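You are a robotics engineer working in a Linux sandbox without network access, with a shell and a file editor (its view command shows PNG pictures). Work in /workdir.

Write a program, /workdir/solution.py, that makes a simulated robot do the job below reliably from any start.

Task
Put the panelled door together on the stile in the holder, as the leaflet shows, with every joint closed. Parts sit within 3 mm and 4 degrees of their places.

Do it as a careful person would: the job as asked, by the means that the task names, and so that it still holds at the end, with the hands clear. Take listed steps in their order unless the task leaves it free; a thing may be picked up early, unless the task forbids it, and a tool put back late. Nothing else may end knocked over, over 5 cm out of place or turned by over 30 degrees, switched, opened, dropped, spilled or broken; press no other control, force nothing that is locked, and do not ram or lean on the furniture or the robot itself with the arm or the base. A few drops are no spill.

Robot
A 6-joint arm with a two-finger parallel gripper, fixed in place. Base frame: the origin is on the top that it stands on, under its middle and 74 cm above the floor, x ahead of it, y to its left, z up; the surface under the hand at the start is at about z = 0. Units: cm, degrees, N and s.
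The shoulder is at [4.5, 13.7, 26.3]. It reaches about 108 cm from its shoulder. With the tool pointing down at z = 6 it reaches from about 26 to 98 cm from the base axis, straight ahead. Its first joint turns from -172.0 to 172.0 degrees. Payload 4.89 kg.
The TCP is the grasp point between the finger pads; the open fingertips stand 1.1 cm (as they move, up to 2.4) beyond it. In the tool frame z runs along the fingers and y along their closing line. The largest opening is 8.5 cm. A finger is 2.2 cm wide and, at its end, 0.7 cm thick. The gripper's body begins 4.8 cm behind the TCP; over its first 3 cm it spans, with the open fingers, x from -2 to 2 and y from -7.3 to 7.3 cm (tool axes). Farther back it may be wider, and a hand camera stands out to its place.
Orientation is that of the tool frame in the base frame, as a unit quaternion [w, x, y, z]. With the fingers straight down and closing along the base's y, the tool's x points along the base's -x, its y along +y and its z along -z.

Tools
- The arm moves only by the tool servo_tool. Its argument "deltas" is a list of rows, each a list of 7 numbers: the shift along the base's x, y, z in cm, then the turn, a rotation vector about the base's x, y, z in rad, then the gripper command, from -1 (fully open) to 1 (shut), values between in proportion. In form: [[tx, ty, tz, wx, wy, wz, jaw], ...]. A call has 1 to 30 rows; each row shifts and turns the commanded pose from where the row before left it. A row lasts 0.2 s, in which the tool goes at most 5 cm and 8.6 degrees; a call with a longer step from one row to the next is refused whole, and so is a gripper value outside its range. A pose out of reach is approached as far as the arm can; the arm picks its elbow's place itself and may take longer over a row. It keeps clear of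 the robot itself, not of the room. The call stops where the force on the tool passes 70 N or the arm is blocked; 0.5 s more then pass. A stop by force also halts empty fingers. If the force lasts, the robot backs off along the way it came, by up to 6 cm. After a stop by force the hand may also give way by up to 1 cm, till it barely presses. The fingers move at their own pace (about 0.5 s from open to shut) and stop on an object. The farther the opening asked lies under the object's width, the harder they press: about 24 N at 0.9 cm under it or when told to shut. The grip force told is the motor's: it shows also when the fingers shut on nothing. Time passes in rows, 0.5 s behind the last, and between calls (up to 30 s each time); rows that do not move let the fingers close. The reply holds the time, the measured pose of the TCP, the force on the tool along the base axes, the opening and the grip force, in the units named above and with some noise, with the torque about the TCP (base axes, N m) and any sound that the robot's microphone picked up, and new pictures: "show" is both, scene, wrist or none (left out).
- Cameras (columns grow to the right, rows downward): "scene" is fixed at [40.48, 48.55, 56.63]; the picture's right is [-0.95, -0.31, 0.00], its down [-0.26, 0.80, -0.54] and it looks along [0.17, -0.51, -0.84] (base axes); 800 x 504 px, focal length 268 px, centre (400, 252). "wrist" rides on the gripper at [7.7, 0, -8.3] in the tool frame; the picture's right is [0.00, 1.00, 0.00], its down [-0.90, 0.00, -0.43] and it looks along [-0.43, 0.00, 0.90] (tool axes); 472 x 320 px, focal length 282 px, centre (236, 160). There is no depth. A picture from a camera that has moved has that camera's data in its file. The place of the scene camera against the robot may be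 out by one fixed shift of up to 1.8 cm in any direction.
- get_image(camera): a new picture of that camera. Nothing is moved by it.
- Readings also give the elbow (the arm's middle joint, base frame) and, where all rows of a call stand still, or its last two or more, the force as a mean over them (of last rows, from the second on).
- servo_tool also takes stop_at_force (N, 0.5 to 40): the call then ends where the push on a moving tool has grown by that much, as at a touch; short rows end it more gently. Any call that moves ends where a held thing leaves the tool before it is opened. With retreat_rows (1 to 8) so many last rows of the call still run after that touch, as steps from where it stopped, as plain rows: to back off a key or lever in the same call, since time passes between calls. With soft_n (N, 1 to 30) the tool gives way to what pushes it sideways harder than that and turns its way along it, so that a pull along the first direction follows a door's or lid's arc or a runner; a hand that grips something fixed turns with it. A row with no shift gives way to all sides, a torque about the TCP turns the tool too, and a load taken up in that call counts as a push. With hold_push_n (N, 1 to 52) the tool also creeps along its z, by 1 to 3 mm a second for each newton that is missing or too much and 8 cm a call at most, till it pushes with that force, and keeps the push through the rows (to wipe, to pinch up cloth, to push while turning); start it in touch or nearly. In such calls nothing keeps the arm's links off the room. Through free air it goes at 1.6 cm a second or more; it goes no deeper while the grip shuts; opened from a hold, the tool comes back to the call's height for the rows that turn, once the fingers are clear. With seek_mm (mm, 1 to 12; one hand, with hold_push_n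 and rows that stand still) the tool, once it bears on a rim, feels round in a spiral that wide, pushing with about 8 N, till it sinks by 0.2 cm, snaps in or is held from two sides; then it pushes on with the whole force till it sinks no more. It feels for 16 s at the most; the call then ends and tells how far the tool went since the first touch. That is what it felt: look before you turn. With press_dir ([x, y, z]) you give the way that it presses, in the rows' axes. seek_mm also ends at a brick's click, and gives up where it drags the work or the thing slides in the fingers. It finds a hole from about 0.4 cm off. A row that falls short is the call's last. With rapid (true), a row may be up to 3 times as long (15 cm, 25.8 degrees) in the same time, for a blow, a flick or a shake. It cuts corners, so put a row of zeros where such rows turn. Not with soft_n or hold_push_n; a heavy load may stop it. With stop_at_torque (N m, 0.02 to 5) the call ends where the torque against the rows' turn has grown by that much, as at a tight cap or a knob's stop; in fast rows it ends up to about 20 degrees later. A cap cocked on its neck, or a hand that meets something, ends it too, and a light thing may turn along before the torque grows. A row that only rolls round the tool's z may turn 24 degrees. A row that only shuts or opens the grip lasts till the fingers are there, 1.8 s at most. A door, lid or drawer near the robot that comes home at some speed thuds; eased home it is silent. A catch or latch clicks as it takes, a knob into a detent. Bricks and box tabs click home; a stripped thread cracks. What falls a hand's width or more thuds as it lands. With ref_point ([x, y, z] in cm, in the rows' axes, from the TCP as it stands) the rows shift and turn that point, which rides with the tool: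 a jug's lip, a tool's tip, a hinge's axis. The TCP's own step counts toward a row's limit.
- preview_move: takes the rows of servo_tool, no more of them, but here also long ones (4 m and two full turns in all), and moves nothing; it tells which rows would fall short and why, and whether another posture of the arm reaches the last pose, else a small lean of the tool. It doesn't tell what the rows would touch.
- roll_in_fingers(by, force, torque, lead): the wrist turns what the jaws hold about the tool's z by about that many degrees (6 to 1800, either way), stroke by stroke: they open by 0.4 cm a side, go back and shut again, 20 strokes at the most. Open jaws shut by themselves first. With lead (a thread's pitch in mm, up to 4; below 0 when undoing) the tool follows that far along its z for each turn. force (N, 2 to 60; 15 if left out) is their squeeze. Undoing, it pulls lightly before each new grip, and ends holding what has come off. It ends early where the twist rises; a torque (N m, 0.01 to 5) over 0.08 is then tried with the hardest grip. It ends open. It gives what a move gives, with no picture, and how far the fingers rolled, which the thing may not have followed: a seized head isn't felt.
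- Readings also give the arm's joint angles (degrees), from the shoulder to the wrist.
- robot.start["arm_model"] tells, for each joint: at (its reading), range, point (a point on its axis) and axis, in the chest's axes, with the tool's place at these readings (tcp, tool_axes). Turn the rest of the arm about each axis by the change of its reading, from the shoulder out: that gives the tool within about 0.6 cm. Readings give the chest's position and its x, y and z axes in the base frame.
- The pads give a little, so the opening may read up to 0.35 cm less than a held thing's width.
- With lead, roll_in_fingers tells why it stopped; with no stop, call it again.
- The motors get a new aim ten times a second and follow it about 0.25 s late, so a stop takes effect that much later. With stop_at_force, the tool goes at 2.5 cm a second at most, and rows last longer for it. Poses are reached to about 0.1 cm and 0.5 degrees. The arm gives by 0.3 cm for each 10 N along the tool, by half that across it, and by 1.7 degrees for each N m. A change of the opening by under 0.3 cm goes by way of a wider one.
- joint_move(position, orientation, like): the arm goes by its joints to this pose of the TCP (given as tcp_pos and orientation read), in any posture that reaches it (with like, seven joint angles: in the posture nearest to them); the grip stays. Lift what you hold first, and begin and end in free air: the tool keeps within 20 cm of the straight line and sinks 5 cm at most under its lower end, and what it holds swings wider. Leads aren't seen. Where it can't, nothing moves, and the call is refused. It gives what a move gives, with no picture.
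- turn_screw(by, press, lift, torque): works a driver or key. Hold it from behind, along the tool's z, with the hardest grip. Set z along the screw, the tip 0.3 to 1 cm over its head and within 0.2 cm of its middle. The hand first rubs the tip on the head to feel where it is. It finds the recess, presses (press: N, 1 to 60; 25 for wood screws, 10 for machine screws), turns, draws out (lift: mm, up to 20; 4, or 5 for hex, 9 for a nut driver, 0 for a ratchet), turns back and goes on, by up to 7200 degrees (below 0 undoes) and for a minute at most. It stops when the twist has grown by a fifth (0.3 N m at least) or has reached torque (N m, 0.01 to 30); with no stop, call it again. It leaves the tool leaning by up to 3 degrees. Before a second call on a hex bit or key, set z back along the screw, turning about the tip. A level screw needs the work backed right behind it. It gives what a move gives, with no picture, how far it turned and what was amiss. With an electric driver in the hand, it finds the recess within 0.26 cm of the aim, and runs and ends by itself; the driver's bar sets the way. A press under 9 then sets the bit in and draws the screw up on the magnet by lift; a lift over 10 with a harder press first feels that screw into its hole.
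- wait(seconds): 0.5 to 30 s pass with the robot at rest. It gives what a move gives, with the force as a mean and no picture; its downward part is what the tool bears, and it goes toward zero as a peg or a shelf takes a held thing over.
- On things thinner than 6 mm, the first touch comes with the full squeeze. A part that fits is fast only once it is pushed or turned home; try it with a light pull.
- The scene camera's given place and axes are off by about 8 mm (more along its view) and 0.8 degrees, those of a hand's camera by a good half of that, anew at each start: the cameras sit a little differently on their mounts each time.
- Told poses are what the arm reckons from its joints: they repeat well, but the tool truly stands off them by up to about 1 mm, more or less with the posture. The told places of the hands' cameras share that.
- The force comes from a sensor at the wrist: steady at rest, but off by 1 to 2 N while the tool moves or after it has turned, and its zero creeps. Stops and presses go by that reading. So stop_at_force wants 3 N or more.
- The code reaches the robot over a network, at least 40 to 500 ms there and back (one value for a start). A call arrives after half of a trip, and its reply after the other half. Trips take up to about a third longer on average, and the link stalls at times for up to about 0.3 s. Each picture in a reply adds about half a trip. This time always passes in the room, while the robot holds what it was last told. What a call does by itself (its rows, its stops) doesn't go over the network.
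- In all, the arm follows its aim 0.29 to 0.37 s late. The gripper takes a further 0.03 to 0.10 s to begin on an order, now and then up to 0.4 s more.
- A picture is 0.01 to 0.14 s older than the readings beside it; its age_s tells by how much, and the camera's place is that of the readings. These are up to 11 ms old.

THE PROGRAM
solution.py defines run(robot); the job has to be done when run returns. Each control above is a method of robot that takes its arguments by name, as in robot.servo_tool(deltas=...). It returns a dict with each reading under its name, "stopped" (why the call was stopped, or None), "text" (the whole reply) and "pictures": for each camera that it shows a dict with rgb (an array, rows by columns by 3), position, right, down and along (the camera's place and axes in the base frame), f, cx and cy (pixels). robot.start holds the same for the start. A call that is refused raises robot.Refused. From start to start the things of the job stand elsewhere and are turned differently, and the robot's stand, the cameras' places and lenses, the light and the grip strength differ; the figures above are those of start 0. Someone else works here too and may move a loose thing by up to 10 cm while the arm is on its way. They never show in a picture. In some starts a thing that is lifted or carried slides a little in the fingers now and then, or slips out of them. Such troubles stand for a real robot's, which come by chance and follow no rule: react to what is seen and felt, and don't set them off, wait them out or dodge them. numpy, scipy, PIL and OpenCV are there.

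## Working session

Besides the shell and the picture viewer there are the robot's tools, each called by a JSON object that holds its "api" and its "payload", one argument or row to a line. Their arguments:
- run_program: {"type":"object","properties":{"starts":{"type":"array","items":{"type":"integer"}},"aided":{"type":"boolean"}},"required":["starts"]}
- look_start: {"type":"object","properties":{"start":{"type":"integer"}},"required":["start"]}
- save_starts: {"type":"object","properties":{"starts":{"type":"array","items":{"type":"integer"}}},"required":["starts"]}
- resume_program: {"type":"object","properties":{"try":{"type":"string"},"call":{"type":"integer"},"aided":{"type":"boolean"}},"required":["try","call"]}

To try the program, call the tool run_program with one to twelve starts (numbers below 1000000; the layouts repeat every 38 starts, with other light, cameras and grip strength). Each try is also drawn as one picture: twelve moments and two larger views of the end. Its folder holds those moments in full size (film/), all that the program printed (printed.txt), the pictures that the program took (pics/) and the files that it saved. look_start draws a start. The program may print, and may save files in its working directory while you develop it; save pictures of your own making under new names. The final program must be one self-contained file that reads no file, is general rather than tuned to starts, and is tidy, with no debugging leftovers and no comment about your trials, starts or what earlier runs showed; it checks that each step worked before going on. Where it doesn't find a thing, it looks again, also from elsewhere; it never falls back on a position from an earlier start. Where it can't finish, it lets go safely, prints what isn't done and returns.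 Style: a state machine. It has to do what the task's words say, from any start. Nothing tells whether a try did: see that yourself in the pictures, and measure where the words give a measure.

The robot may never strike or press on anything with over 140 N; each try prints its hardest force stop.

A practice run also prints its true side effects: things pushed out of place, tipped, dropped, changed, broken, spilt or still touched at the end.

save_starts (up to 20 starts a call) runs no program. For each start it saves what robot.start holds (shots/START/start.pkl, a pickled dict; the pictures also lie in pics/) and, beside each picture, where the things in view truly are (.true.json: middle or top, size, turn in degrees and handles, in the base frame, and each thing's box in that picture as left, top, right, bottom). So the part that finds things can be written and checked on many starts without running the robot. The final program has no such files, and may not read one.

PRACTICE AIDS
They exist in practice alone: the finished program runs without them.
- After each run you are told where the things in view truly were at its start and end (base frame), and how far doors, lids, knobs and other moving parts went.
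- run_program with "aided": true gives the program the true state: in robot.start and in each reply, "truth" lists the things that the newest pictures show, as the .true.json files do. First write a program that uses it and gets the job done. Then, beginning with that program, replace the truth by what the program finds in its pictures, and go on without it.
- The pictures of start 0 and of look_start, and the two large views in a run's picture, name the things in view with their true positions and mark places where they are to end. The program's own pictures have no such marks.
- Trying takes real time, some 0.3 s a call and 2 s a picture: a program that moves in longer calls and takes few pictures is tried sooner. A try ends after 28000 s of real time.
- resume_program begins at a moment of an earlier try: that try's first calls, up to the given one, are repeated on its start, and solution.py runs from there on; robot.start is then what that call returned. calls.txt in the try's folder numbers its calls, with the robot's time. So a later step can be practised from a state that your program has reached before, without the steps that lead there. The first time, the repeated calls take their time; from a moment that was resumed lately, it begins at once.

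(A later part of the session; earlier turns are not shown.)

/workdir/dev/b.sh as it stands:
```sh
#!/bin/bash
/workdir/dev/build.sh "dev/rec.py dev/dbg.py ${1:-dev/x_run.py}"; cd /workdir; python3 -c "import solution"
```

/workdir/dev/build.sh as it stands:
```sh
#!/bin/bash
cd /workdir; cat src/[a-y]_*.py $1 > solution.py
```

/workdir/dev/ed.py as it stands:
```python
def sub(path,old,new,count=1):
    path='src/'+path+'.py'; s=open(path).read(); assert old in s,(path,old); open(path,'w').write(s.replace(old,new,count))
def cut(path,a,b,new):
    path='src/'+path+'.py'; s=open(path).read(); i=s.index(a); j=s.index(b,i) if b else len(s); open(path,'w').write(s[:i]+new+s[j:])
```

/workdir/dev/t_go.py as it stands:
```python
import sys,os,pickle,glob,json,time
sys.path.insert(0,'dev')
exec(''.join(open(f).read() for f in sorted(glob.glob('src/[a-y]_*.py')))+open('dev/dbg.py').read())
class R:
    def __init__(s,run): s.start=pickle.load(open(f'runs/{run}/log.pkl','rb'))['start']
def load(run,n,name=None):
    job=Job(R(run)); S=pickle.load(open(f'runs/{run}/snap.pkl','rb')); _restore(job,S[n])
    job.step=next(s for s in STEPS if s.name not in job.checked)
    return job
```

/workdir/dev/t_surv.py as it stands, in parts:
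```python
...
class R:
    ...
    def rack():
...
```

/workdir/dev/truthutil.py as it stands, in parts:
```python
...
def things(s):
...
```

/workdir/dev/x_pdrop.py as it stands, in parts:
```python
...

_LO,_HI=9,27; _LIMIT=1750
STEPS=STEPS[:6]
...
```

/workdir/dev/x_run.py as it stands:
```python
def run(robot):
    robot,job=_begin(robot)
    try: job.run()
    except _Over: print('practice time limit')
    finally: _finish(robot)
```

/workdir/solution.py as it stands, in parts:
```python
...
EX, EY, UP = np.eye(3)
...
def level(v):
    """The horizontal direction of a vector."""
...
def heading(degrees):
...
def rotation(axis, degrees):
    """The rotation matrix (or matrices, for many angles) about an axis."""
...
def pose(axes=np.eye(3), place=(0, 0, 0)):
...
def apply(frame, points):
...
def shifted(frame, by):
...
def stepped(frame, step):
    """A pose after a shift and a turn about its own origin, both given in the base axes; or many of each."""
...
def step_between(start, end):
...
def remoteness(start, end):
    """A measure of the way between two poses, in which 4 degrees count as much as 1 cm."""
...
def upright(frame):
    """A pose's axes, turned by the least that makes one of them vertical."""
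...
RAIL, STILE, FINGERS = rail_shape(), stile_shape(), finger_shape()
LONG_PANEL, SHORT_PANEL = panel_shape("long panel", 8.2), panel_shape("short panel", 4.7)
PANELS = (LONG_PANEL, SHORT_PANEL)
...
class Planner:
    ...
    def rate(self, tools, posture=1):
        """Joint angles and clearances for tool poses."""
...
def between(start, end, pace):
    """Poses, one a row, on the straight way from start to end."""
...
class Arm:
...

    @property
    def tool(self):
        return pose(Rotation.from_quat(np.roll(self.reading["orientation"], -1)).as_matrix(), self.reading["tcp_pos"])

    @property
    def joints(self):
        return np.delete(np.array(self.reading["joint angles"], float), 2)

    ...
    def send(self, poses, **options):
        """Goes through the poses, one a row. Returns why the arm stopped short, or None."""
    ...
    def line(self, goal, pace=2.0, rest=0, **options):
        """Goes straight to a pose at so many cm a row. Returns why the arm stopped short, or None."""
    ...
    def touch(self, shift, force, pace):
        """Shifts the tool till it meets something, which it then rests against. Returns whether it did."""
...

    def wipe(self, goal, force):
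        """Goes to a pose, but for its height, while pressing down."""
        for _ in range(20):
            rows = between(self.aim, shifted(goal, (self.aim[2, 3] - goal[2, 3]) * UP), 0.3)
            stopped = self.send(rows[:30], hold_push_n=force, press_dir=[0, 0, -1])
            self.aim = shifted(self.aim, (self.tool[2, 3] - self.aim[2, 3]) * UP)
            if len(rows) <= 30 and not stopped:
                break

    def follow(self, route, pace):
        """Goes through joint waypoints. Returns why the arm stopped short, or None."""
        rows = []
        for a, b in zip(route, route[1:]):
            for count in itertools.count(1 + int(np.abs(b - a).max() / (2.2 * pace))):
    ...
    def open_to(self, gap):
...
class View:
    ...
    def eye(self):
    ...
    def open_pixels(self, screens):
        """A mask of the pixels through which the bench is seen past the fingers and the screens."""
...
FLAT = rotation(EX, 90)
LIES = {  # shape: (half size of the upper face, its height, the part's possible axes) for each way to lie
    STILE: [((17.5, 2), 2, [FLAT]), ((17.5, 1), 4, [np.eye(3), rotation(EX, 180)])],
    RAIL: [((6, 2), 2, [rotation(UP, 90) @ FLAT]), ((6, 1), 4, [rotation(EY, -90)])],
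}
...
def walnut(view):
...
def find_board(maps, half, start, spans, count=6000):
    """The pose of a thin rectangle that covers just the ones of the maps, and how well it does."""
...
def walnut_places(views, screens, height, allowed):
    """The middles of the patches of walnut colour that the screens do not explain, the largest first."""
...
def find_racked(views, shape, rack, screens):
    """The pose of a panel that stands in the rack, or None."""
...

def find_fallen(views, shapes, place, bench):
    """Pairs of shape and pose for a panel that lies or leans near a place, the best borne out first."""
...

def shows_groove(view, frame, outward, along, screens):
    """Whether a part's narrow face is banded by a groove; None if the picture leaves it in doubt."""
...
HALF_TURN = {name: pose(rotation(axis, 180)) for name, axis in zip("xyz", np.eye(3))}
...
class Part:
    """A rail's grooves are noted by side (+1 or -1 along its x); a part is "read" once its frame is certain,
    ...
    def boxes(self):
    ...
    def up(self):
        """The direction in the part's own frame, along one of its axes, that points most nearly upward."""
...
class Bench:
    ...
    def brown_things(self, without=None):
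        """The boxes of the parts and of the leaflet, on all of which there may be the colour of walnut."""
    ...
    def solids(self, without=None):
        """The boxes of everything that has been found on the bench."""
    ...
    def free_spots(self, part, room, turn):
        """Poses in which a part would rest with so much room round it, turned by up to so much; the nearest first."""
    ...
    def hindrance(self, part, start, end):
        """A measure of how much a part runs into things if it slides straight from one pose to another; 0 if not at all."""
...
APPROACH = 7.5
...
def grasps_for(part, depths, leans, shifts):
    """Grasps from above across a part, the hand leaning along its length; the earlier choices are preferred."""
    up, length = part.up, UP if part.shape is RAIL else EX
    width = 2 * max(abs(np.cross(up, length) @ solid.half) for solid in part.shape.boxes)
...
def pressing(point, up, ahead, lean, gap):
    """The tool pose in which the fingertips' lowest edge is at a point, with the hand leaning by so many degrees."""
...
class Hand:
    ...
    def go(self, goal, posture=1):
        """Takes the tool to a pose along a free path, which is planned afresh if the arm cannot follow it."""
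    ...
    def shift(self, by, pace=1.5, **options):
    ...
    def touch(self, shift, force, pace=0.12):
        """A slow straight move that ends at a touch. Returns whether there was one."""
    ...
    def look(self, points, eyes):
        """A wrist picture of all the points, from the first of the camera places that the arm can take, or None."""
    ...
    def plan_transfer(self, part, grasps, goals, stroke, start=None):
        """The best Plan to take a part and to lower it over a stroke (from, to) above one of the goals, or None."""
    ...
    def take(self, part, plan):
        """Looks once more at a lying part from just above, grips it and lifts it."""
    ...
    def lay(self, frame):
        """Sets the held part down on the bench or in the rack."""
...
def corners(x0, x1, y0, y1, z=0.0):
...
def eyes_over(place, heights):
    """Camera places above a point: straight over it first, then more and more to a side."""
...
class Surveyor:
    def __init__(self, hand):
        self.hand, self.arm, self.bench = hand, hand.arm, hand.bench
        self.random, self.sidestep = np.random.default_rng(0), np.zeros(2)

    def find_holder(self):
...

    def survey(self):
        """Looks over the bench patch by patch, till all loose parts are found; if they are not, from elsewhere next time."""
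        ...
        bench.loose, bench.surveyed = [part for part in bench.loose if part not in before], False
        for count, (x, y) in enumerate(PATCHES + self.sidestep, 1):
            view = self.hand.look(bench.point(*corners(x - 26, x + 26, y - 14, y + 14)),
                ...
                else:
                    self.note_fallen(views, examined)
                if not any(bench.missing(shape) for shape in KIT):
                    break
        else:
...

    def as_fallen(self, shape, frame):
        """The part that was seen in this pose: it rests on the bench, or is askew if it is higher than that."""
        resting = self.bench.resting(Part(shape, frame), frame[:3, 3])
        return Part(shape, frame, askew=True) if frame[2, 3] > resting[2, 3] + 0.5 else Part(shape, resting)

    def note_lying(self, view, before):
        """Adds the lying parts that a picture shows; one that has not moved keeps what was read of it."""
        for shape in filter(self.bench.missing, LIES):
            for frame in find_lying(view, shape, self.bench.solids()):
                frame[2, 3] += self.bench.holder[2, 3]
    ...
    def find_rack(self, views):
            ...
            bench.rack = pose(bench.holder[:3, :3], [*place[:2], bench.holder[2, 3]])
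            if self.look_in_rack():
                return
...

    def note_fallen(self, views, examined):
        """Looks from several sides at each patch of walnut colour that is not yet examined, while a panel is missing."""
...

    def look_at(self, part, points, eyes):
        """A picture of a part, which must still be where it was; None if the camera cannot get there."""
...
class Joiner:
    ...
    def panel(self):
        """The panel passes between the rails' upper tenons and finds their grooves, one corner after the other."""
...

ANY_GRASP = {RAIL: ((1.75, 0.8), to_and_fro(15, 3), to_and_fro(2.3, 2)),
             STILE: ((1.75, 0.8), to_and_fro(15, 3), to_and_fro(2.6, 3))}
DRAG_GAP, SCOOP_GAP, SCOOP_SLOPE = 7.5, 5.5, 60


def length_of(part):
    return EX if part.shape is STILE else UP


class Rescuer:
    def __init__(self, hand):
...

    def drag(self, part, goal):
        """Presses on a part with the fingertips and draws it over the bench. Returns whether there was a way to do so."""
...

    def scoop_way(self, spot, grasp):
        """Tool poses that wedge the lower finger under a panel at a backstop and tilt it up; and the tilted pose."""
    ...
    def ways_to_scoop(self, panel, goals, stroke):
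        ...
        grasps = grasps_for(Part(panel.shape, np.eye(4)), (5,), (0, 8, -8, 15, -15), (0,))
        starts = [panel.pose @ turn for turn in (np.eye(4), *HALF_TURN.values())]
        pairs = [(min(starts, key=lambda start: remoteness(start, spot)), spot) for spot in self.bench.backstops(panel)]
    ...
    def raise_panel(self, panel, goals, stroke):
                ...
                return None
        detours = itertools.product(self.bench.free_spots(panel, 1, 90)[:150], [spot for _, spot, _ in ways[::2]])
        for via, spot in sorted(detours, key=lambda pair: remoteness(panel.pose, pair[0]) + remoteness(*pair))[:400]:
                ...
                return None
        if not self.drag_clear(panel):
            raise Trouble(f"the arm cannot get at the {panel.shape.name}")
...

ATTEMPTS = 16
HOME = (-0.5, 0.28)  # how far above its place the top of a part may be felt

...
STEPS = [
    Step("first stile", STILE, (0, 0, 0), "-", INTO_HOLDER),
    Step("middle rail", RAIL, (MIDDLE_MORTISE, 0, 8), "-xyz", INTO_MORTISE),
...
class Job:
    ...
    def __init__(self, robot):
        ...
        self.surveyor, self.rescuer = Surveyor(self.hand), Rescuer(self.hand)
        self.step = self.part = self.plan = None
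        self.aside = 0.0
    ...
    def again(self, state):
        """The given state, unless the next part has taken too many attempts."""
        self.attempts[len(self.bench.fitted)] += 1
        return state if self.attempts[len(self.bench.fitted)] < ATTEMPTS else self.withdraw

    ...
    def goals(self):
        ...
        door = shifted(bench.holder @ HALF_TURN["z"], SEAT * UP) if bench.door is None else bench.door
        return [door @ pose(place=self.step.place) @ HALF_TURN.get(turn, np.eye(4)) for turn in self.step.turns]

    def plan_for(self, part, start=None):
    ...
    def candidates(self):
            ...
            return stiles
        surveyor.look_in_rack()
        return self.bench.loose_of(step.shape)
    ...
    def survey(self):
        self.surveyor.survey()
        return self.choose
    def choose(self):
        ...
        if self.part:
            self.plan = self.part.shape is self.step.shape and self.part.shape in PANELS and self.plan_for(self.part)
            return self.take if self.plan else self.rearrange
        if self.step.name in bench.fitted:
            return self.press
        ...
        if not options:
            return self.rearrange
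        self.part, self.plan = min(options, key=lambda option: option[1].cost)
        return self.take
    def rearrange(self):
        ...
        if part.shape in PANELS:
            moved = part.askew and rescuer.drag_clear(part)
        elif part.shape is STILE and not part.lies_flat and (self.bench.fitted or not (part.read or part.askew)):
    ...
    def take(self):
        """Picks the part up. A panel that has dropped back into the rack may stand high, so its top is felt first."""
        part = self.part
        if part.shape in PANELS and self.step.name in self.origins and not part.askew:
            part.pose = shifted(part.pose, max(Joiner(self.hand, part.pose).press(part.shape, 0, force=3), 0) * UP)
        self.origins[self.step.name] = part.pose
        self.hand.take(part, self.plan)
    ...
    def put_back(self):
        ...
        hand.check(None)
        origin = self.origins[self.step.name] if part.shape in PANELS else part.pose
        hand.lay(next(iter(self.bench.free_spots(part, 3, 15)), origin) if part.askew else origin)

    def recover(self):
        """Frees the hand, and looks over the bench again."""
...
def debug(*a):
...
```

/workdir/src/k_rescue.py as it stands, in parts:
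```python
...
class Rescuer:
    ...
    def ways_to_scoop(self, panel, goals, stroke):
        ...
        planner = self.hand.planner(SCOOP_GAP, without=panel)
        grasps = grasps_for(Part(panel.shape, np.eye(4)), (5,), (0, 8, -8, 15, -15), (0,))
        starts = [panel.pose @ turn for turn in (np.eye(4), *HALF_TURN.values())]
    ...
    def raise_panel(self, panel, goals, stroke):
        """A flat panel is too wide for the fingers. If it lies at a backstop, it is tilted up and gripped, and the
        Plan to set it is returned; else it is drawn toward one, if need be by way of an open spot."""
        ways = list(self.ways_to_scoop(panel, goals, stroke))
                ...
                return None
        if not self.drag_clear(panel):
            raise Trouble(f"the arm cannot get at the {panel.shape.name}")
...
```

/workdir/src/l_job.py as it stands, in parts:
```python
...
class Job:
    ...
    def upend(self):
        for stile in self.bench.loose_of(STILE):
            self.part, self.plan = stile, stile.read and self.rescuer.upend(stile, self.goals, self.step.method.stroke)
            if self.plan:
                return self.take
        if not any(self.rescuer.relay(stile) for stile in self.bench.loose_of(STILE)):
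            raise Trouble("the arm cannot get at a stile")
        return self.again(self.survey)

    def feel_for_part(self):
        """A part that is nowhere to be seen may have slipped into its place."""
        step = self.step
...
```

```bash
cd /workdir; for d in runs/063_*; do echo $d; grep -E "drag|TROUBLE|EVENT" $d/debug.txt | cut -c1-140; done
```

```text
runs/063_start0
[56] drag long 6 0 6 0 err [1.34,1.44] turned 3.0 [1.3, 0.1, 4.6] 7.58
[63] drag long 6 0 -6 60 err [-2.64,-3.74] turned 8.0 [-2.9, 0.6, 3.2] 7.7
[70] drag long 6 0 0 -60 err [0,0.0] turned -1.0 [-0.4, -1.3, 7.0] 7.62
[74] EVENT ['stopped in row 3: the held thing left the tool']
[76] drag long 14 0 6 0 err [0.64,0.54] turned 1.0 [4.5, 4.6, 14.0] 7.84
[81] EVENT ['stopped in row 4: the held thing left the tool']
[83] drag long 14 0 -6 60 err [-1.64,-3.44] turned 17.0 [-5.8, -0.7, 12.6] 7.96
[88] EVENT ['stopped in row 4: the held thing left the tool']
[90] drag long 14 0 0 -60 err [0,0.0] turned 0.0 [1.2, -0.4, 10.2] 8.1
[94] EVENT ['stopped in row 4: the held thing left the tool']
[96] drag long 25 0 6 0 err [0.54,0.24] turned 0.0 [4.7, 5.5, 26.7] 8.21
[102] EVENT ['stopped in row 5: the held thing left the tool']
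[104] drag long 25 0 -6 60 err [0.76,-2.44] turned 24.0 [-3.6, 0.5, 24.4] 8.18
[109] EVENT ['stopped in row 7: the held thing left the tool']
[111] drag long 25 0 0 -60 err [-0.4,0.0] turned -4.0 [-2.5, -2.9, 19.3] 8.81
[112] EVENT ['stopped in row 5: the held thing left the tool']
[112] TROUBLE stopped in row 5: the held thing left the tool; the commanded pose is now the measured one
runs/063_start2
[59] drag long 6 0 6 0 err [4.1,0.01] turned 0.0 [2.6, 0.3, 5.1] 7.59
[66] drag long 6 0 -6 60 err [-4.7,-0.41] turned 8.0 [-1.2, 1.3, 6.4] 7.63
[73] drag long 6 0 0 -60 err [0,0.0] turned 0.0 [0.2, 0.0, 6.9] 7.59
[77] EVENT ['stopped in row 3: the held thing left the tool']
[79] drag long 14 0 6 0 err [0.8,-0.09] turned 0.0 [5.5, -0.6, 12.6] 7.72
[84] EVENT ['stopped in row 3: the held thing left the tool']
[86] drag long 14 0 -6 60 err [-1.8,-1.51] turned 34.0 [-5.3, 0.6, 15.4] 7.77
[91] EVENT ['stopped in row 5: the held thing left the tool']
[93] drag long 14 0 0 -60 err [0.3,0.1] turned -4.0 [-3.0, 0.9, 9.8] 8.03
[97] EVENT ['stopped in row 5: the held thing left the tool']
[99] drag long 25 0 6 0 err [0.2,0.01] turned 0.0 [5.9, 0.6, 26.5] 7.88
[104] EVENT ['stopped in row 5: the held thing left the tool']
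[106] drag long 25 0 -6 60 err [-0.3,-1.31] turned 38.0 [-4.6, 4.1, 26.3] 7.83
[113] drag long 25 0 0 -60 err [1.1,-0.2] turned -13.0 [-0.2, 2.5, 24.7] 8.8
[114] EVENT ['stopped in row 7: the held thing left the tool']
[114] TROUBLE stopped in row 7: the held thing left the tool; the commanded pose is now the measured one
runs/063_start3
[57] drag shor 6 0 6 0 err [1.1,-0.09] turned 2.0 [2.1, 0.7, 5.2] 7.59
[64] drag shor 6 0 -6 60 err [-2.1,-1.01] turned 35.0 [-1.6, 1.9, 5.3] 7.65
[71] drag shor 6 0 0 -60 err [0.3,-0.3] turned -46.0 [-4.3, 3.0, 6.7] 7.59
[75] EVENT ['stopped in row 3: the held thing left the tool']
[77] drag shor 14 0 6 0 err [0.1,-0.09] turned 0.0 [5.5, -0.1, 13.6] 7.71
[82] EVENT ['stopped in row 3: the held thing left the tool']
[84] drag shor 14 0 -6 60 err [-0.6,-0.21] turned 56.0 [-5.1, 2.1, 15.2] 7.8
[90] EVENT ['stopped in row 3: the held thing left the tool']
[92] drag shor 14 0 0 -60 err [0.1,-0.3] turned -56.0 [-3.1, 1.0, 15.1] 7.71
[97] EVENT ['stopped in row 4: the held thing left the tool']
[99] drag shor 25 0 6 0 err [0.2,-0.29] turned 0.0 [9.3, -0.8, 25.9] 7.89
[104] EVENT ['stopped in row 5: the held thing left the tool']
[106] drag shor 25 0 -6 60 err [-0.5,-0.01] turned 58.0 [-8.8, 3.3, 24.1] 7.95
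[112] EVENT ['stopped in row 3: the held thing left the tool']
[114] drag shor 25 0 0 -60 err [0.2,-0.5] turned -58.0 [-3.2, 0.7, 23.9] 7.83
[119] EVENT ['stopped in row 3: the held thing left the tool']
[121] drag shor 20 25 6 0 err [0,-0.19] turned 1.0 [1.0, -0.1, 19.6] 7.77
[126] EVENT ['stopped in row 4: the held thing left the tool']
[128] drag shor 20 25 -6 60 err [-0.6,-0.31] turned 53.0 [-6.2, 3.1, 19.8] 7.92
[134] EVENT ['stopped in row 4: the held thing left the tool']
[136] drag shor 20 25 0 -60 err [0.5,0.0] turned -54.0 [-6.6, 1.3, 21.5] 7.77
```

```bash
cd /workdir && cat > /tmp/e.py <<'EOF'
exec(open('dev/ed.py').read())
cut('d_arm',"    def wipe(self","    def follow(",'''    def wipe(self, goal, force):
        """Goes to a pose, but for its height, while pressing down. A thing under the fingers turns with them
        only while it slides, so a tight turn is made in strokes to and fro."""
        start, step = self.aim, step_between(self.aim, goal) * [1, 1, 0, 1, 1, 1]
        length, angle = np.linalg.norm(step.reshape(2, 3), axis=1)
        count = 1 + int(max(length / 4.5, angle / 0.13))
        back = -1.5 * (length < 2.5 * count) * level(step + 1e-6)
        for stroke in range(count):
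            self.send([shifted(stepped(start, step * (stroke + share) / count), back * np.sin(np.pi * share) ** 2)
                       for share in np.arange(1, 15) / 14], hold_push_n=force, press_dir=[0, 0, -1])
            start, self.aim = (shifted(frame, (self.tool[2, 3] - frame[2, 3]) * UP) for frame in (start, self.aim))

''')
sub('g_bench','''    @property
    def half_height(self):''','''    @property
    def length(self):
        """The direction in the part's own frame along which the hand may lean and shift on it."""
        return EX if self.shape is STILE or (self.shape in PANELS and self.up[2]) else UP

    @property
    def half_height(self):''')
sub('h_hand',"up, length = part.up, UP if part.shape is RAIL else EX","up, length = part.up, part.length")
sub('g_bench','''KIT =''','''HALF_TURN["-"] = np.eye(4)
KIT =''')
sub('l_job',"HALF_TURN.get(turn, np.eye(4))","HALF_TURN[turn]")
cut('k_rescue',"ANY_GRASP =","class Rescuer",'''ANY_GRASP = {RAIL: ((1.75, 0.8), to_and_fro(15, 3), to_and_fro(2.3, 2)),
             STILE: ((1.75, 0.8), to_and_fro(15, 3), to_and_fro(2.6, 3)),
             LONG_PANEL: ((5, 3.8), to_and_fro(15, 3), to_and_fro(2.5, 2)),
             SHORT_PANEL: ((5, 3.8), to_and_fro(15, 3), to_and_fro(1.2, 2))}
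DRAG_GAP, SCOOP_GAP, SCOOP_SLOPE = 7.5, 5.5, 60


''')
sub('k_rescue',"hand, hand.arm, hand.bench\n","hand, hand.arm, hand.bench\n        self.random = np.random.default_rng(0)\n")
sub('k_rescue',"length_of(part)","part.length",9)
cut('k_rescue',"    def drag(self","    def scoop_way",'''    def first_free(self, part, gap, ways):
        """The first of the lists of tool poses that the arm can go through, with its posture there; or None."""
        planner = self.hand.planner(gap, without=part)
        for posture, tools in itertools.product((1, -1), ways):
            joints, room = planner.rate(tools, posture)
            if room.min() > 0.1 and np.abs(np.diff(joints, axis=0)).max() < 45:
                return tools, posture
        return None

    def drag_way(self, part, start, goal):
        flat = self.bench.resting(Part(part.shape, start), start[:3, 3])
        way = [shifted(frame, (start[2, 3] - flat[2, 3]) * UP) for frame in [flat] + between(flat, goal, 2)]
        way, across = np.array([shifted(way[0], 5 * UP), *way, goal, shifted(goal, 6 * UP)]), np.cross(part.up, part.length)
        return self.first_free(part, DRAG_GAP, [way @ pressing(part.half_height * part.up, part.up, ahead, lean, DRAG_GAP)
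                                                for lean in to_and_fro(15, 3) for ahead in (across, -across)])

    def drag(self, part, *goals):
        """Presses on a part with the fingertips and draws it over the bench. Returns whether there was a way to do so."""
        hand, arm = self.hand, self.arm
        legs = [self.drag_way(part, start, goal) for start, goal in zip([part.pose, *goals], goals)]
        if not all(legs):
            return False
        for (tools, posture), goal in zip(legs, goals):
            arm.open_to(DRAG_GAP)
            hand.go(tools[0], posture)
            hand.touch(-7 * UP, 3, pace=0.2)
            arm.wipe(tools[-2], 8 if part.askew else 15)
            arm.line(shifted(arm.aim, 2 * UP), pace=0.5)
            hand.shift(5 * UP)
            part.pose = goal
        return True

    def drag_clear(self, part):
        """Draws a part into the open; one that is askew may brush past things. Returns whether there was a way to do so."""
        spots = [spot for spot in self.bench.free_spots(part, 3, 15) if remoteness(spot, part.pose) > 5][:120]
        ways = [(self.bench.hindrance(part, part.pose, spot), spot) for spot in spots if self.random.random() < 0.5]
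        ways.sort(key=lambda way: way[0] * self.random.uniform(1, 3))
        return any(self.drag(part, spot) for hindrance, spot in ways if hindrance <= 6 * part.askew)

    def shove(self, panel):
        """Sets the shut fingers behind the high edge of a leaning panel and pushes it off what it leans on.

        Returns whether there was a way to do so.
        """
        hand, normal, half = self.hand, np.copysign(1, panel.pose[2, 1]) * panel.pose[:3, 1], panel.shape.boxes[0].half
        for veer in self.random.uniform(-20, 20) + np.array(to_and_fro(25, 2)) if normal[2] < 0.985 else ():
            downhill = rotation(UP, veer) @ level(normal)
            uphill = np.cross(normal, np.cross(UP, downhill)) @ panel.pose[:3, :3]
            edge = apply(panel.pose, uphill / np.abs(uphill / half)[::2].max())
            points = edge + [-2.5 * downhill + 4 * UP, -2.5 * downhill, 2 * downhill, 7 * downhill, 7 * downhill + 5 * UP]
            way = self.first_free(panel, 0, [[pressing(point, UP, rotation(UP, turn) @ downhill, lean, 0) for point in points]
                                             for lean in to_and_fro(15, 3) for turn in (0, 180, 90, -90)])
            if way:
                self.arm.open_to(0)
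                hand.go(way[0][0], way[1])
                hand.touch(-6.5 * UP, 3, pace=0.15)
                hand.shift(0.15 * UP)
                hand.touch(9.5 * downhill, 8, pace=0.3)
                hand.shift(5 * UP - 0.5 * downhill)
                return True
        return False

    def free_panel(self, panel, slot):
        """A panel that is askew goes back into its slot of the rack if it can be gripped; else it is got to lie flat.

        Returns whether there was a way to do so.
        """
        slots = [] if slot is None else [slot @ turn for turn in HALF_TURN.values()]
        plan = self.hand.plan_transfer(panel, grasps_for(panel, *ANY_GRASP[panel.shape]), slots, (APPROACH, 0))
        if plan:
            self.hand.take(panel, plan)
            self.hand.lay(plan.goal)
        return bool(plan) or any(means(panel) for means in self.random.permutation([self.shove, self.shove, self.drag_clear]))

''')
sub('k_rescue',"for turn in (np.eye(4), *HALF_TURN.values())]","for turn in HALF_TURN.values()]")
cut('k_rescue',"        detours =","        if not self.drag_clear(panel)",'''        for start, spot, _ in ways[::3]:
            panel.pose, vias = start, self.bench.free_spots(Part(panel.shape, start), 0.5, 90, panel)[:150]
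            for via in sorted(vias, key=lambda via: remoteness(start, via) + remoteness(via, spot))[:60]:
                if not any(self.bench.hindrance(panel, *leg) for leg in ((start, via), (via, spot))) and self.drag(panel, via, spot):
                    return None
''')
sub('k_rescue',"""        for start, spot, _ in ways[::3]:
            panel.pose, vias = start, self.bench.free_spots(Part(panel.shape, start), 0.5, 90, panel)[:150]
""","""        for start, spot, _ in ways[::3]:
            panel.pose = start
            vias = self.bench.free_spots(panel, 0.5, 90)[:150]
""")
cut('f_find',"def find_fallen","def shows_groove",'''def find_fallen(views, shape, place, bench):
    """The pose of a panel that lies or leans near a place, or None."""
    maps = [(view, np.where(walnut(view), np.where(view.open_pixels(bench.brown_things()), 1, 0.5),
                            np.where(view.open_pixels(bench.solids()), 0, np.nan))) for view in views]
    spans = np.diag([4, 4, 4, 1.2, 1.2, 1.6])
    frame, _ = find_board(maps, shape.boxes[0].half, pose(FLAT, place + 3 * UP), spans, 40000)
    frame, score = find_board(maps, shape.boxes[0].half, frame, 0.4 * spans)
    debug("fallen", shape.name, len(maps), score, frame[:3, 3], frame[2, :3])
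    return frame if score > 0.35 and bench.room(Part(shape, frame)) > -2.5 else None


''')
cut('i_survey',"    def survey(self","        for count, (x, y)",'''    def survey(self, wanted):
        """Looks over the bench patch by patch, till all loose parts are found; if they are not, from elsewhere next time.

        A panel that is known is looked for again only when it is the wanted shape.
        """
        bench, views, examined = self.bench, [], []
        before = bench.loose
        kept = [part for part in before if part.shape in PANELS and part.shape is not wanted]
        racked = self.look_in_rack(wanted) if wanted in PANELS else []
        bench.loose, bench.surveyed = kept + racked, False
''')
sub('i_survey','''                else:
                    self.note_fallen(views, examined)
                if not any(bench.missing(shape) for shape in KIT):''','''                elif wanted in PANELS:
                    self.note_fallen(views, wanted, examined)
                if bench.rack is not None and not any(bench.missing(shape) for shape in (*LIES, wanted)):''')
cut('i_survey',"    def as_fallen","    def note_lying",'''    def as_fallen(self, shape, frame):
        """The part that was seen in this pose: it is askew unless it rests on the bench or is a panel that stands upright."""
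        part = Part(shape, frame, askew=True)
        if shape in PANELS and not part.lies_flat:
            return Part(shape, pose(upright(frame), part.place)) if abs(frame[2, 2]) > 0.995 else part
        resting = self.bench.resting(part, part.place)
        return part if frame[2, 3] > resting[2, 3] + 0.5 else Part(shape, resting)

''')
sub('i_survey',"if self.look_in_rack():","if self.look_in_rack(*PANELS):")
cut('i_survey',"    def note_fallen","    def look_at",'''    def note_fallen(self, views, shape, examined):
        """Looks from several sides at each patch of walnut colour that is not yet examined, while a panel is missing."""
        bench = self.bench
        for place in walnut_places(views, bench.brown_things(), 2, bench.carries):
            if bench.missing(shape) and all(np.linalg.norm(place - other) > 6 for other in examined):
                examined.append(place)
                eyes = [eyes_over(place + 14 * heading(angle), (38, 45)) for angle in range(0, 360, 90)]
                close = list(filter(None, [self.hand.look(place + corners(-12, 12, -12, 12), side) for side in eyes]))
                frame = find_fallen(close, shape, place - UP, bench) if len(close) > 1 else None
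                bench.loose += [] if frame is None else [self.as_fallen(shape, frame)]

    def look_in_rack(self, *shapes):
        """Looks down into the rack, where the panels show apart from each other. Returns those that are there."""
        bench, views, found = self.bench, [], {}
        others = [part for part in bench.loose if part.shape in PANELS and part.shape not in shapes]
        for asides in ((5, -5), (8, -8)) if bench.rack is not None else ():
            missing = [shape for shape in shapes if shape not in found]
            if missing:
                views += filter(None, [self.hand.look(apply(bench.rack, corners(-9, 9, -6, 6, 15)),
                                                      eyes_over(apply(bench.rack, aside * EY), (41, 46))) for aside in asides])
            for shape in missing if views else ():
                frame = find_racked(views, shape, bench.rack, [solid for part in [*others, *found.values()] for solid in part.boxes])
                if frame is not None:
                    found[shape] = Part(shape, frame)
        bench.loose = [part for part in bench.loose if part.shape not in found] + list(found.values())
        if len(found) == 2:
            bench.rack[:2, 3] = np.mean([part.place[:2] for part in found.values()], axis=0)
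        return list(found.values())

''')
sub('l_job',"surveyor.look_in_rack()","surveyor.look_in_rack(*[shape for shape in PANELS if shape.name not in self.checked])")
sub('l_job',"self.surveyor.survey()","self.surveyor.survey(self.step.shape)")
sub('l_job',"self.step = self.part = self.plan = None","self.step, self.part, self.plan = STEPS[0], None, None")
sub('l_job','''            self.plan = self.part.shape is self.step.shape and self.part.shape in PANELS and self.plan_for(self.part)
            return self.take if self.plan else self.rearrange
''','''            return self.rearrange
''')
sub('l_job',"moved = part.askew and rescuer.drag_clear(part)","moved = rescuer.free_panel(part, self.origins.get(part.shape.name))")
sub('l_job',"self.step.name in self.origins and not part.askew:","self.step.name in self.origins:")
sub('l_job','''        part = self.part
        if part.shape in PANELS and self.step.name in self.origins:''','''        part = self.part
        if part.shape in PANELS and self.step.name in self.origins:''')
sub('l_job',"self.origins[self.step.name] = part.pose","self.origins.setdefault(self.step.name, part.pose)")
cut('l_job',"        origin = self.origins[self.step.name] if","    def recover",'''        if part.shape in PANELS and part.shape.name in self.origins:
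            slots = [self.origins[part.shape.name] @ turn for turn in HALF_TURN.values()]
            hand.lay(min(slots, key=lambda slot: remoteness(slot, part.pose)))
        else:
            hand.lay(next(iter(self.bench.free_spots(part, 3, 15)), part.pose) if part.askew else part.pose)

''')
sub('l_job',"ATTEMPTS = 16\n","ATTEMPTS, PATIENCE = 20, 3600  # for one part; seconds for the whole job\n")
sub('l_job','''unless the next part has taken too many attempts."""''','''unless the next part has taken too many attempts or the job too long."""''')
sub('l_job',"        return state if self.attempts[len(self.bench.fitted)] < ATTEMPTS else self.withdraw","""        hopeful = self.attempts[len(self.bench.fitted)] < ATTEMPTS and self.hand.arm.reading["clock"] < PATIENCE
        return state if hopeful else self.withdraw""")
EOF
python3 /tmp/e.py && grep -n "origins" src/*.py | cut -c1-150; for r in 052_start100 061_start511; do tail -1 runs/$r/calls.txt | cut -c1-100; done; python3 -m pyflakes solution.py 2>&1 | head -3
```

```text
src/l_job.py:61:        self.origins = {}
src/l_job.py:128:        lost = self.step.name in self.origins and bench.missing(self.step.shape)
src/l_job.py:148:            moved = rescuer.free_panel(part, self.origins.get(part.shape.name))
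src/l_job.py:173:        if step.name in self.origins:
src/l_job.py:183:        if part.shape in PANELS and self.step.name in self.origins:
src/l_job.py:185:        self.origins.setdefault(self.step.name, part.pose)
src/l_job.py:244:        if part.shape in PANELS and part.shape.name in self.origins:
src/l_job.py:245:            slots = [self.origins[part.shape.name] @ turn for turn in HALF_TURN.values()]
src/l_job.py:258:        for name in self.origins.keys() - self.checked:
727 1527.4 s servo_tool
826 1670.5 s servo_tool
python3.13: No module named pyflakes
```

```bash
cd /workdir && cat > /tmp/e.py <<'EOF'
exec(open('dev/ed.py').read())
sub('l_job',"key=lambda slot: remoteness(slot, part.pose)))","key=lambda slot: remoteness(slot, part.pose) + 50 * hand.tool_for(slot)[2, 2]))")
EOF
python3 /tmp/e.py; cat > dev/t_free.py <<'EOF'
exec(open('dev/t_go.py').read())
import re
def fake(job):
    h,a=job.hand,job.hand.arm; P=lambda f:apply(inverse(job.bench.holder),f[:3,3]).round(1)
    a.open_to=lambda g:None; h.go=lambda t,p=1:print('   go',P(t),t[:3,2].round(2),p); h.touch=lambda s,f,pace=0:print('   touch',(s@job.bench.holder[:3,:3]).round(1)) if abs(s[2])<1 else 0
    h.shift=lambda *a,**k:0; a.line=lambda *a,**k:0; a.wipe=lambda g,f:print('   wipe',P(g)); h.take=lambda p,pl:print('   take',(p.pose@pl.grasp.pose)[:3,2].round(2),pl.grasp.pose[:3,3].round(1)); h.lay=lambda g:print('   lay',P(g)); job.rescuer.scoop=lambda *a:print('   scoop')
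def debug(*a): pass
for a in sys.argv[1:]:
    run,n=a.split(':'); job=load(run,int(n)); fake(job); part=job.bench.loose_of(job.step.shape)[0]; t=time.time()
    print(a,part.askew,apply(inverse(job.bench.holder),part.place).round(1),part.pose[2,:3].round(2))
    if part.askew:
        for _ in range(2): print(job.rescuer.free_panel(part,job.origins[job.step.name]))
    else: job.rescuer.raise_panel(part,job.goals,job.step.method.stroke)
    print('  t',round(time.time()-t,1))
EOF
python3 dev/t_free.py 061_start539:589 061_start521:480 061_start521:572 061_start502:428 061_start502:554 061_start584:568 061_start586:661
```

```text
061_start539:589 True [-22.   -8.5   2. ] [-0.37  0.93 -0.01]
   go [-22.   -8.5   9.1] [-0.  0. -1.] 1
   wipe [-19.8 -14.9   2.9]
True
   go [-19.8 -14.9   7.9] [ 0.  0. -1.] 1
   wipe [-23.  -19.7   2.9]
True
  t 0.9
061_start521:480 True [ 8.1 -7.5  2.1] [-0.37  0.93 -0.03]
   go [ 8.1 -6.8  9.5] [-0.26 -0.   -0.97] 1
   wipe [  4.1 -12.4   3.1]
True
   go [  4.1 -13.1   7.9] [-0.  0. -1.] 1
   wipe [ -2.4 -15.5   2.9]
True
  t 0.8
061_start521:572 False [  7.2 -13.2   0.7] [-0.  1. -0.]
   go [  7.2 -13.2   7.9] [ 0.  0. -1.] 1
   wipe [  8.  -12.9   2.9]
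   go [  8.  -12.9   7.9] [ 0.  0. -1.] 1
   wipe [  8.  -11.    2.9]
  t 1.4
061_start502:428 False [-28.4 -14.9   0.7] [0. 1. 0.]
   go [-28.4 -14.9   7.9] [ 0.  0. -1.] 1
   wipe [-27.2 -20.8   2.9]
  t 5.4
061_start502:554 False [-32.  -21.1   0.7] [0. 1. 0.]
   go [-32.  -21.1   7.9] [ 0.  0. -1.] 1
   wipe [-31.2 -26.2   2.9]
  t 6.4
061_start584:568 False [15.3 19.3  0.7] [0. 1. 0.]
   go [15.3 19.3  7.9] [-0.  0. -1.] 1
   wipe [16.  10.9  2.9]
  t 1.2
061_start586:661 True [-14.9  13.6   2.3] [0.38 0.92 0.03]
   go [-14.9  13.6   9.5] [ 0.  0. -1.] 1
   wipe [-13.9  13.8   2.9]
True
   go [-13.9  13.8   7.9] [ 0.  0. -1.] 1
   wipe [-8.5 15.   2.9]
True
  t 0.7
```

```bash
cd /workdir && cat > /tmp/t.py <<'EOF'
exec(open('dev/t_go.py').read())
def debug(*a): pass
for run,n in (('061_start502',428),('061_start584',568)):
    job=load(run,n); b=job.bench; R=job.rescuer; panel=b.loose_of(job.step.shape)[0]; P=lambda f:apply(inverse(b.holder),f[:3,3]).round(0)[:2]
    print('base',P(np.eye(4)),'leaflet',P(b.leaflet),'rack',P(b.rack),[(p.shape.name,P(p.pose)) for p in b.loose])
    planner=job.hand.planner(SCOOP_GAP,without=panel); grasps=grasps_for(Part(panel.shape,np.eye(4)),(5,),(0,8,-8,15,-15),(0,))
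    for spot in b.backstops(panel)[::2]:
        best=[]
        for g in grasps:
            way,tilted=R.scoop_way(spot,g); plan=job.hand.plan_transfer(panel,[g],job.goals,(18,0),tilted)
            tools=[shifted(t,0.5*UP) for t in way[::4]]+[shifted(way[0],5*UP)]
            for post in (1,-1):
                j,room=planner.rate(tools,post); w=planner.gaps(j).min(0).argmin()-len(planner.obstacles) if room.min()>-90 else None
                best.append((round(room.min(),1),bool(plan),post,w))
        print(P(spot),(spot[:3,2]@b.holder[:3,:3]).round()[:2],max(best,key=lambda x:x[0]),any(x[1] for x in best))
EOF
python3 /tmp/t.py | sed 's/np\.[a-z0-9]*//g'
```

```text
base [-42.  25.] leaflet [ 32. -27.] rack [-33.   0.] [('stile', array([-1., -7.])), ('long panel', array([-28., -15.]))]
[27.  0.] [ 1. -0.] ((0.7), True, 1, (-14)) True
[14. 11.] [-0.  1.] ((0.7), True, 1, (-14)) True
[10. 11.] [-0.  1.] ((0.7), True, 1, (-14)) True
[ 6. 11.] [-0.  1.] ((0.7), True, 1, (-14)) True
[ 2. 11.] [-0.  1.] ((0.7), True, 1, (-14)) True
[-2. 11.] [-0.  1.] ((0.7), True, 1, (-14)) True
[-6. 11.] [-0.  1.] ((0.7), True, 1, (-14)) True
[-10.  11.] [-0.  1.] ((0.7), True, 1, (-14)) True
[-14.  11.] [-0.  1.] ((0.7), False, -1, (-14)) True
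[-35. -15.] [-0. -1.] ((-2.7), True, 1, (-1)) True
[-31. -15.] [-0. -1.] ((-2.7), True, 1, (-1)) TrueTraceback (most recent call last):
  File "/tmp/t.py", line 4, in <module>
    job=load(run,n); b=job.bench; R=job.rescuer; panel=b.loose_of(job.step.shape)[0]; P=lambda f:apply(inverse(b.holder),f[:3,3]).round(0)[:2]
  File "<string>", line 7, in load
TypeError: 'Rescuer' object is not callable
```

```bash
cd /workdir && cat > /tmp/e.py <<'EOF'
exec(open('dev/ed.py').read())
sub('k_rescue',"(0, 8, -8, 15, -15), (0,))","(0, 8, -8, 15, -15, 24, -24), (0,))")
sub('k_rescue',"self.random.uniform(-20, 20) + np.array(to_and_fro(25, 2))","self.random.uniform(-12, 12) + np.array(to_and_fro(24, 3))")
cut('k_rescue',"        if not self.drag_clear(panel):",None,'''        for stile in self.bench.loose_of(STILE):
            apart = np.linalg.norm(stile.place - panel.place)
            if apart < 35 and self.relay(stile, lambda spot: np.linalg.norm(spot[:3, 3] - panel.place) > max(apart + 10, 35)):
                return None
        if not self.drag_clear(panel):
            raise Trouble(f"the arm cannot get at the {panel.shape.name}")
        return None


''')
sub('k_rescue',"else it is drawn toward one, if need be by way of an open spot.","else it is drawn toward one, if need be by way of an open spot, or the\n        stile that bars its way is moved.")
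EOF
python3 /tmp/e.py; sed -i 's/R=job.rescuer/RR=job.rescuer/; s/=R.scoop/=RR.scoop/; s/15,-15)/15,-15,24,-24)/' /tmp/t.py; python3 /tmp/t.py | sed 's/np\.[a-z0-9]*//g' | tail -15;  sed -i 's/for _ in range(2): print(job.rescuer.free_panel(part,job.origins\[job.step.name\]))/print(job.rescuer.shove(part))/' dev/t_free.py; python3 dev/t_free.py 061_start539:589 061_start521:480 061_start502:428  061_start586:661 061_start584:495 061_start575:616
```

```text
[-14.  11.] [-0.  1.] ((0.7), False, -1, (-14)) True
[-35. -15.] [-0. -1.] ((-2.0), True, 1, (-1)) True
[-31. -15.] [-0. -1.] ((-2.0), True, 1, (-1)) True
base [-47.  30.] leaflet [ 34. -28.] rack [-33.   0.] [('stile', array([-9.,  9.])), ('short panel', array([15., 19.]))]
[27.  0.] [ 1. -0.] ((0.7), True, 1, (-16)) True
[14. 11.] [0. 1.] ((0.7), True, 1, (-16)) True
[-14. -11.] [-0. -1.] ((0.7), True, 1, (-16)) True
[-10. -11.] [-0. -1.] ((0.7), True, 1, (-16)) True
[ -6. -11.] [-0. -1.] ((0.7), True, 1, (-16)) True
[ -2. -11.] [-0. -1.] ((0.7), True, 1, (-16)) True
[  2. -11.] [-0. -1.] ((0.7), True, 1, (-16)) True
[  6. -11.] [-0. -1.] ((0.7), True, 1, (-16)) True
[-46.  -1.] [-1.  0.] ((-7.1), False, 1, (2)) False
[-35. -15.] [-0. -1.] ((-2.0), True, 1, (-1)) True
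[-31. -15.] [-0. -1.] ((-2.0), False, 1, (-1)) True
061_start539:589 True [-22.   -8.5   2. ] [-0.37  0.93 -0.01]
   go [-24.   -1.9  10.1] [ 0.  0. -1.] 1
   touch [ 2.7 -9.1  0. ]
True
  t 0.0
061_start521:480 True [ 8.1 -7.5  2.1] [-0.37  0.93 -0.03]
   go [-1.1 -4.6  9.4] [-0.47  0.16 -0.87] 1
   touch [ 9.  -3.1  0. ]
True
  t 0.4
061_start502:428 False [-28.4 -14.9   0.7] [0. 1. 0.]
   take [ 0.18  0.19 -0.97] [8.1 1.7 0. ]
   lay [10.6 17.4  1. ]
  t 5.5
061_start586:661 True [-14.9  13.6   2.3] [0.38 0.92 0.03]
   go [-13.5   6.9  10.7] [-0.25 -0.07 -0.97] 1
   touch [-2.5  9.2  0. ]
True
  t 0.0
061_start584:495 True [-18.7  15.    1.8] [0.13 0.96 0.23]
   go [-18.8   4.8  10.6] [ 0.26 -0.01 -0.97] -1
   touch [0.5 9.5 0. ]
True
  t 0.0
061_start575:616 True [-22.8  -9.3   2. ] [-0.04  0.98  0.22]
   go [-29.1  -2.1  10.1] [-0.26  0.02 -0.97] 1
   touch [ 6.2 -7.2  0. ]
True
  t 0.0
```

```bash
cd /workdir && sed -i 's/_LIMIT=1750/_LIMIT=1800/' dev/x_pdrop.py && dev/b.sh dev/x_pdrop.py
```

```text
(no output)
```

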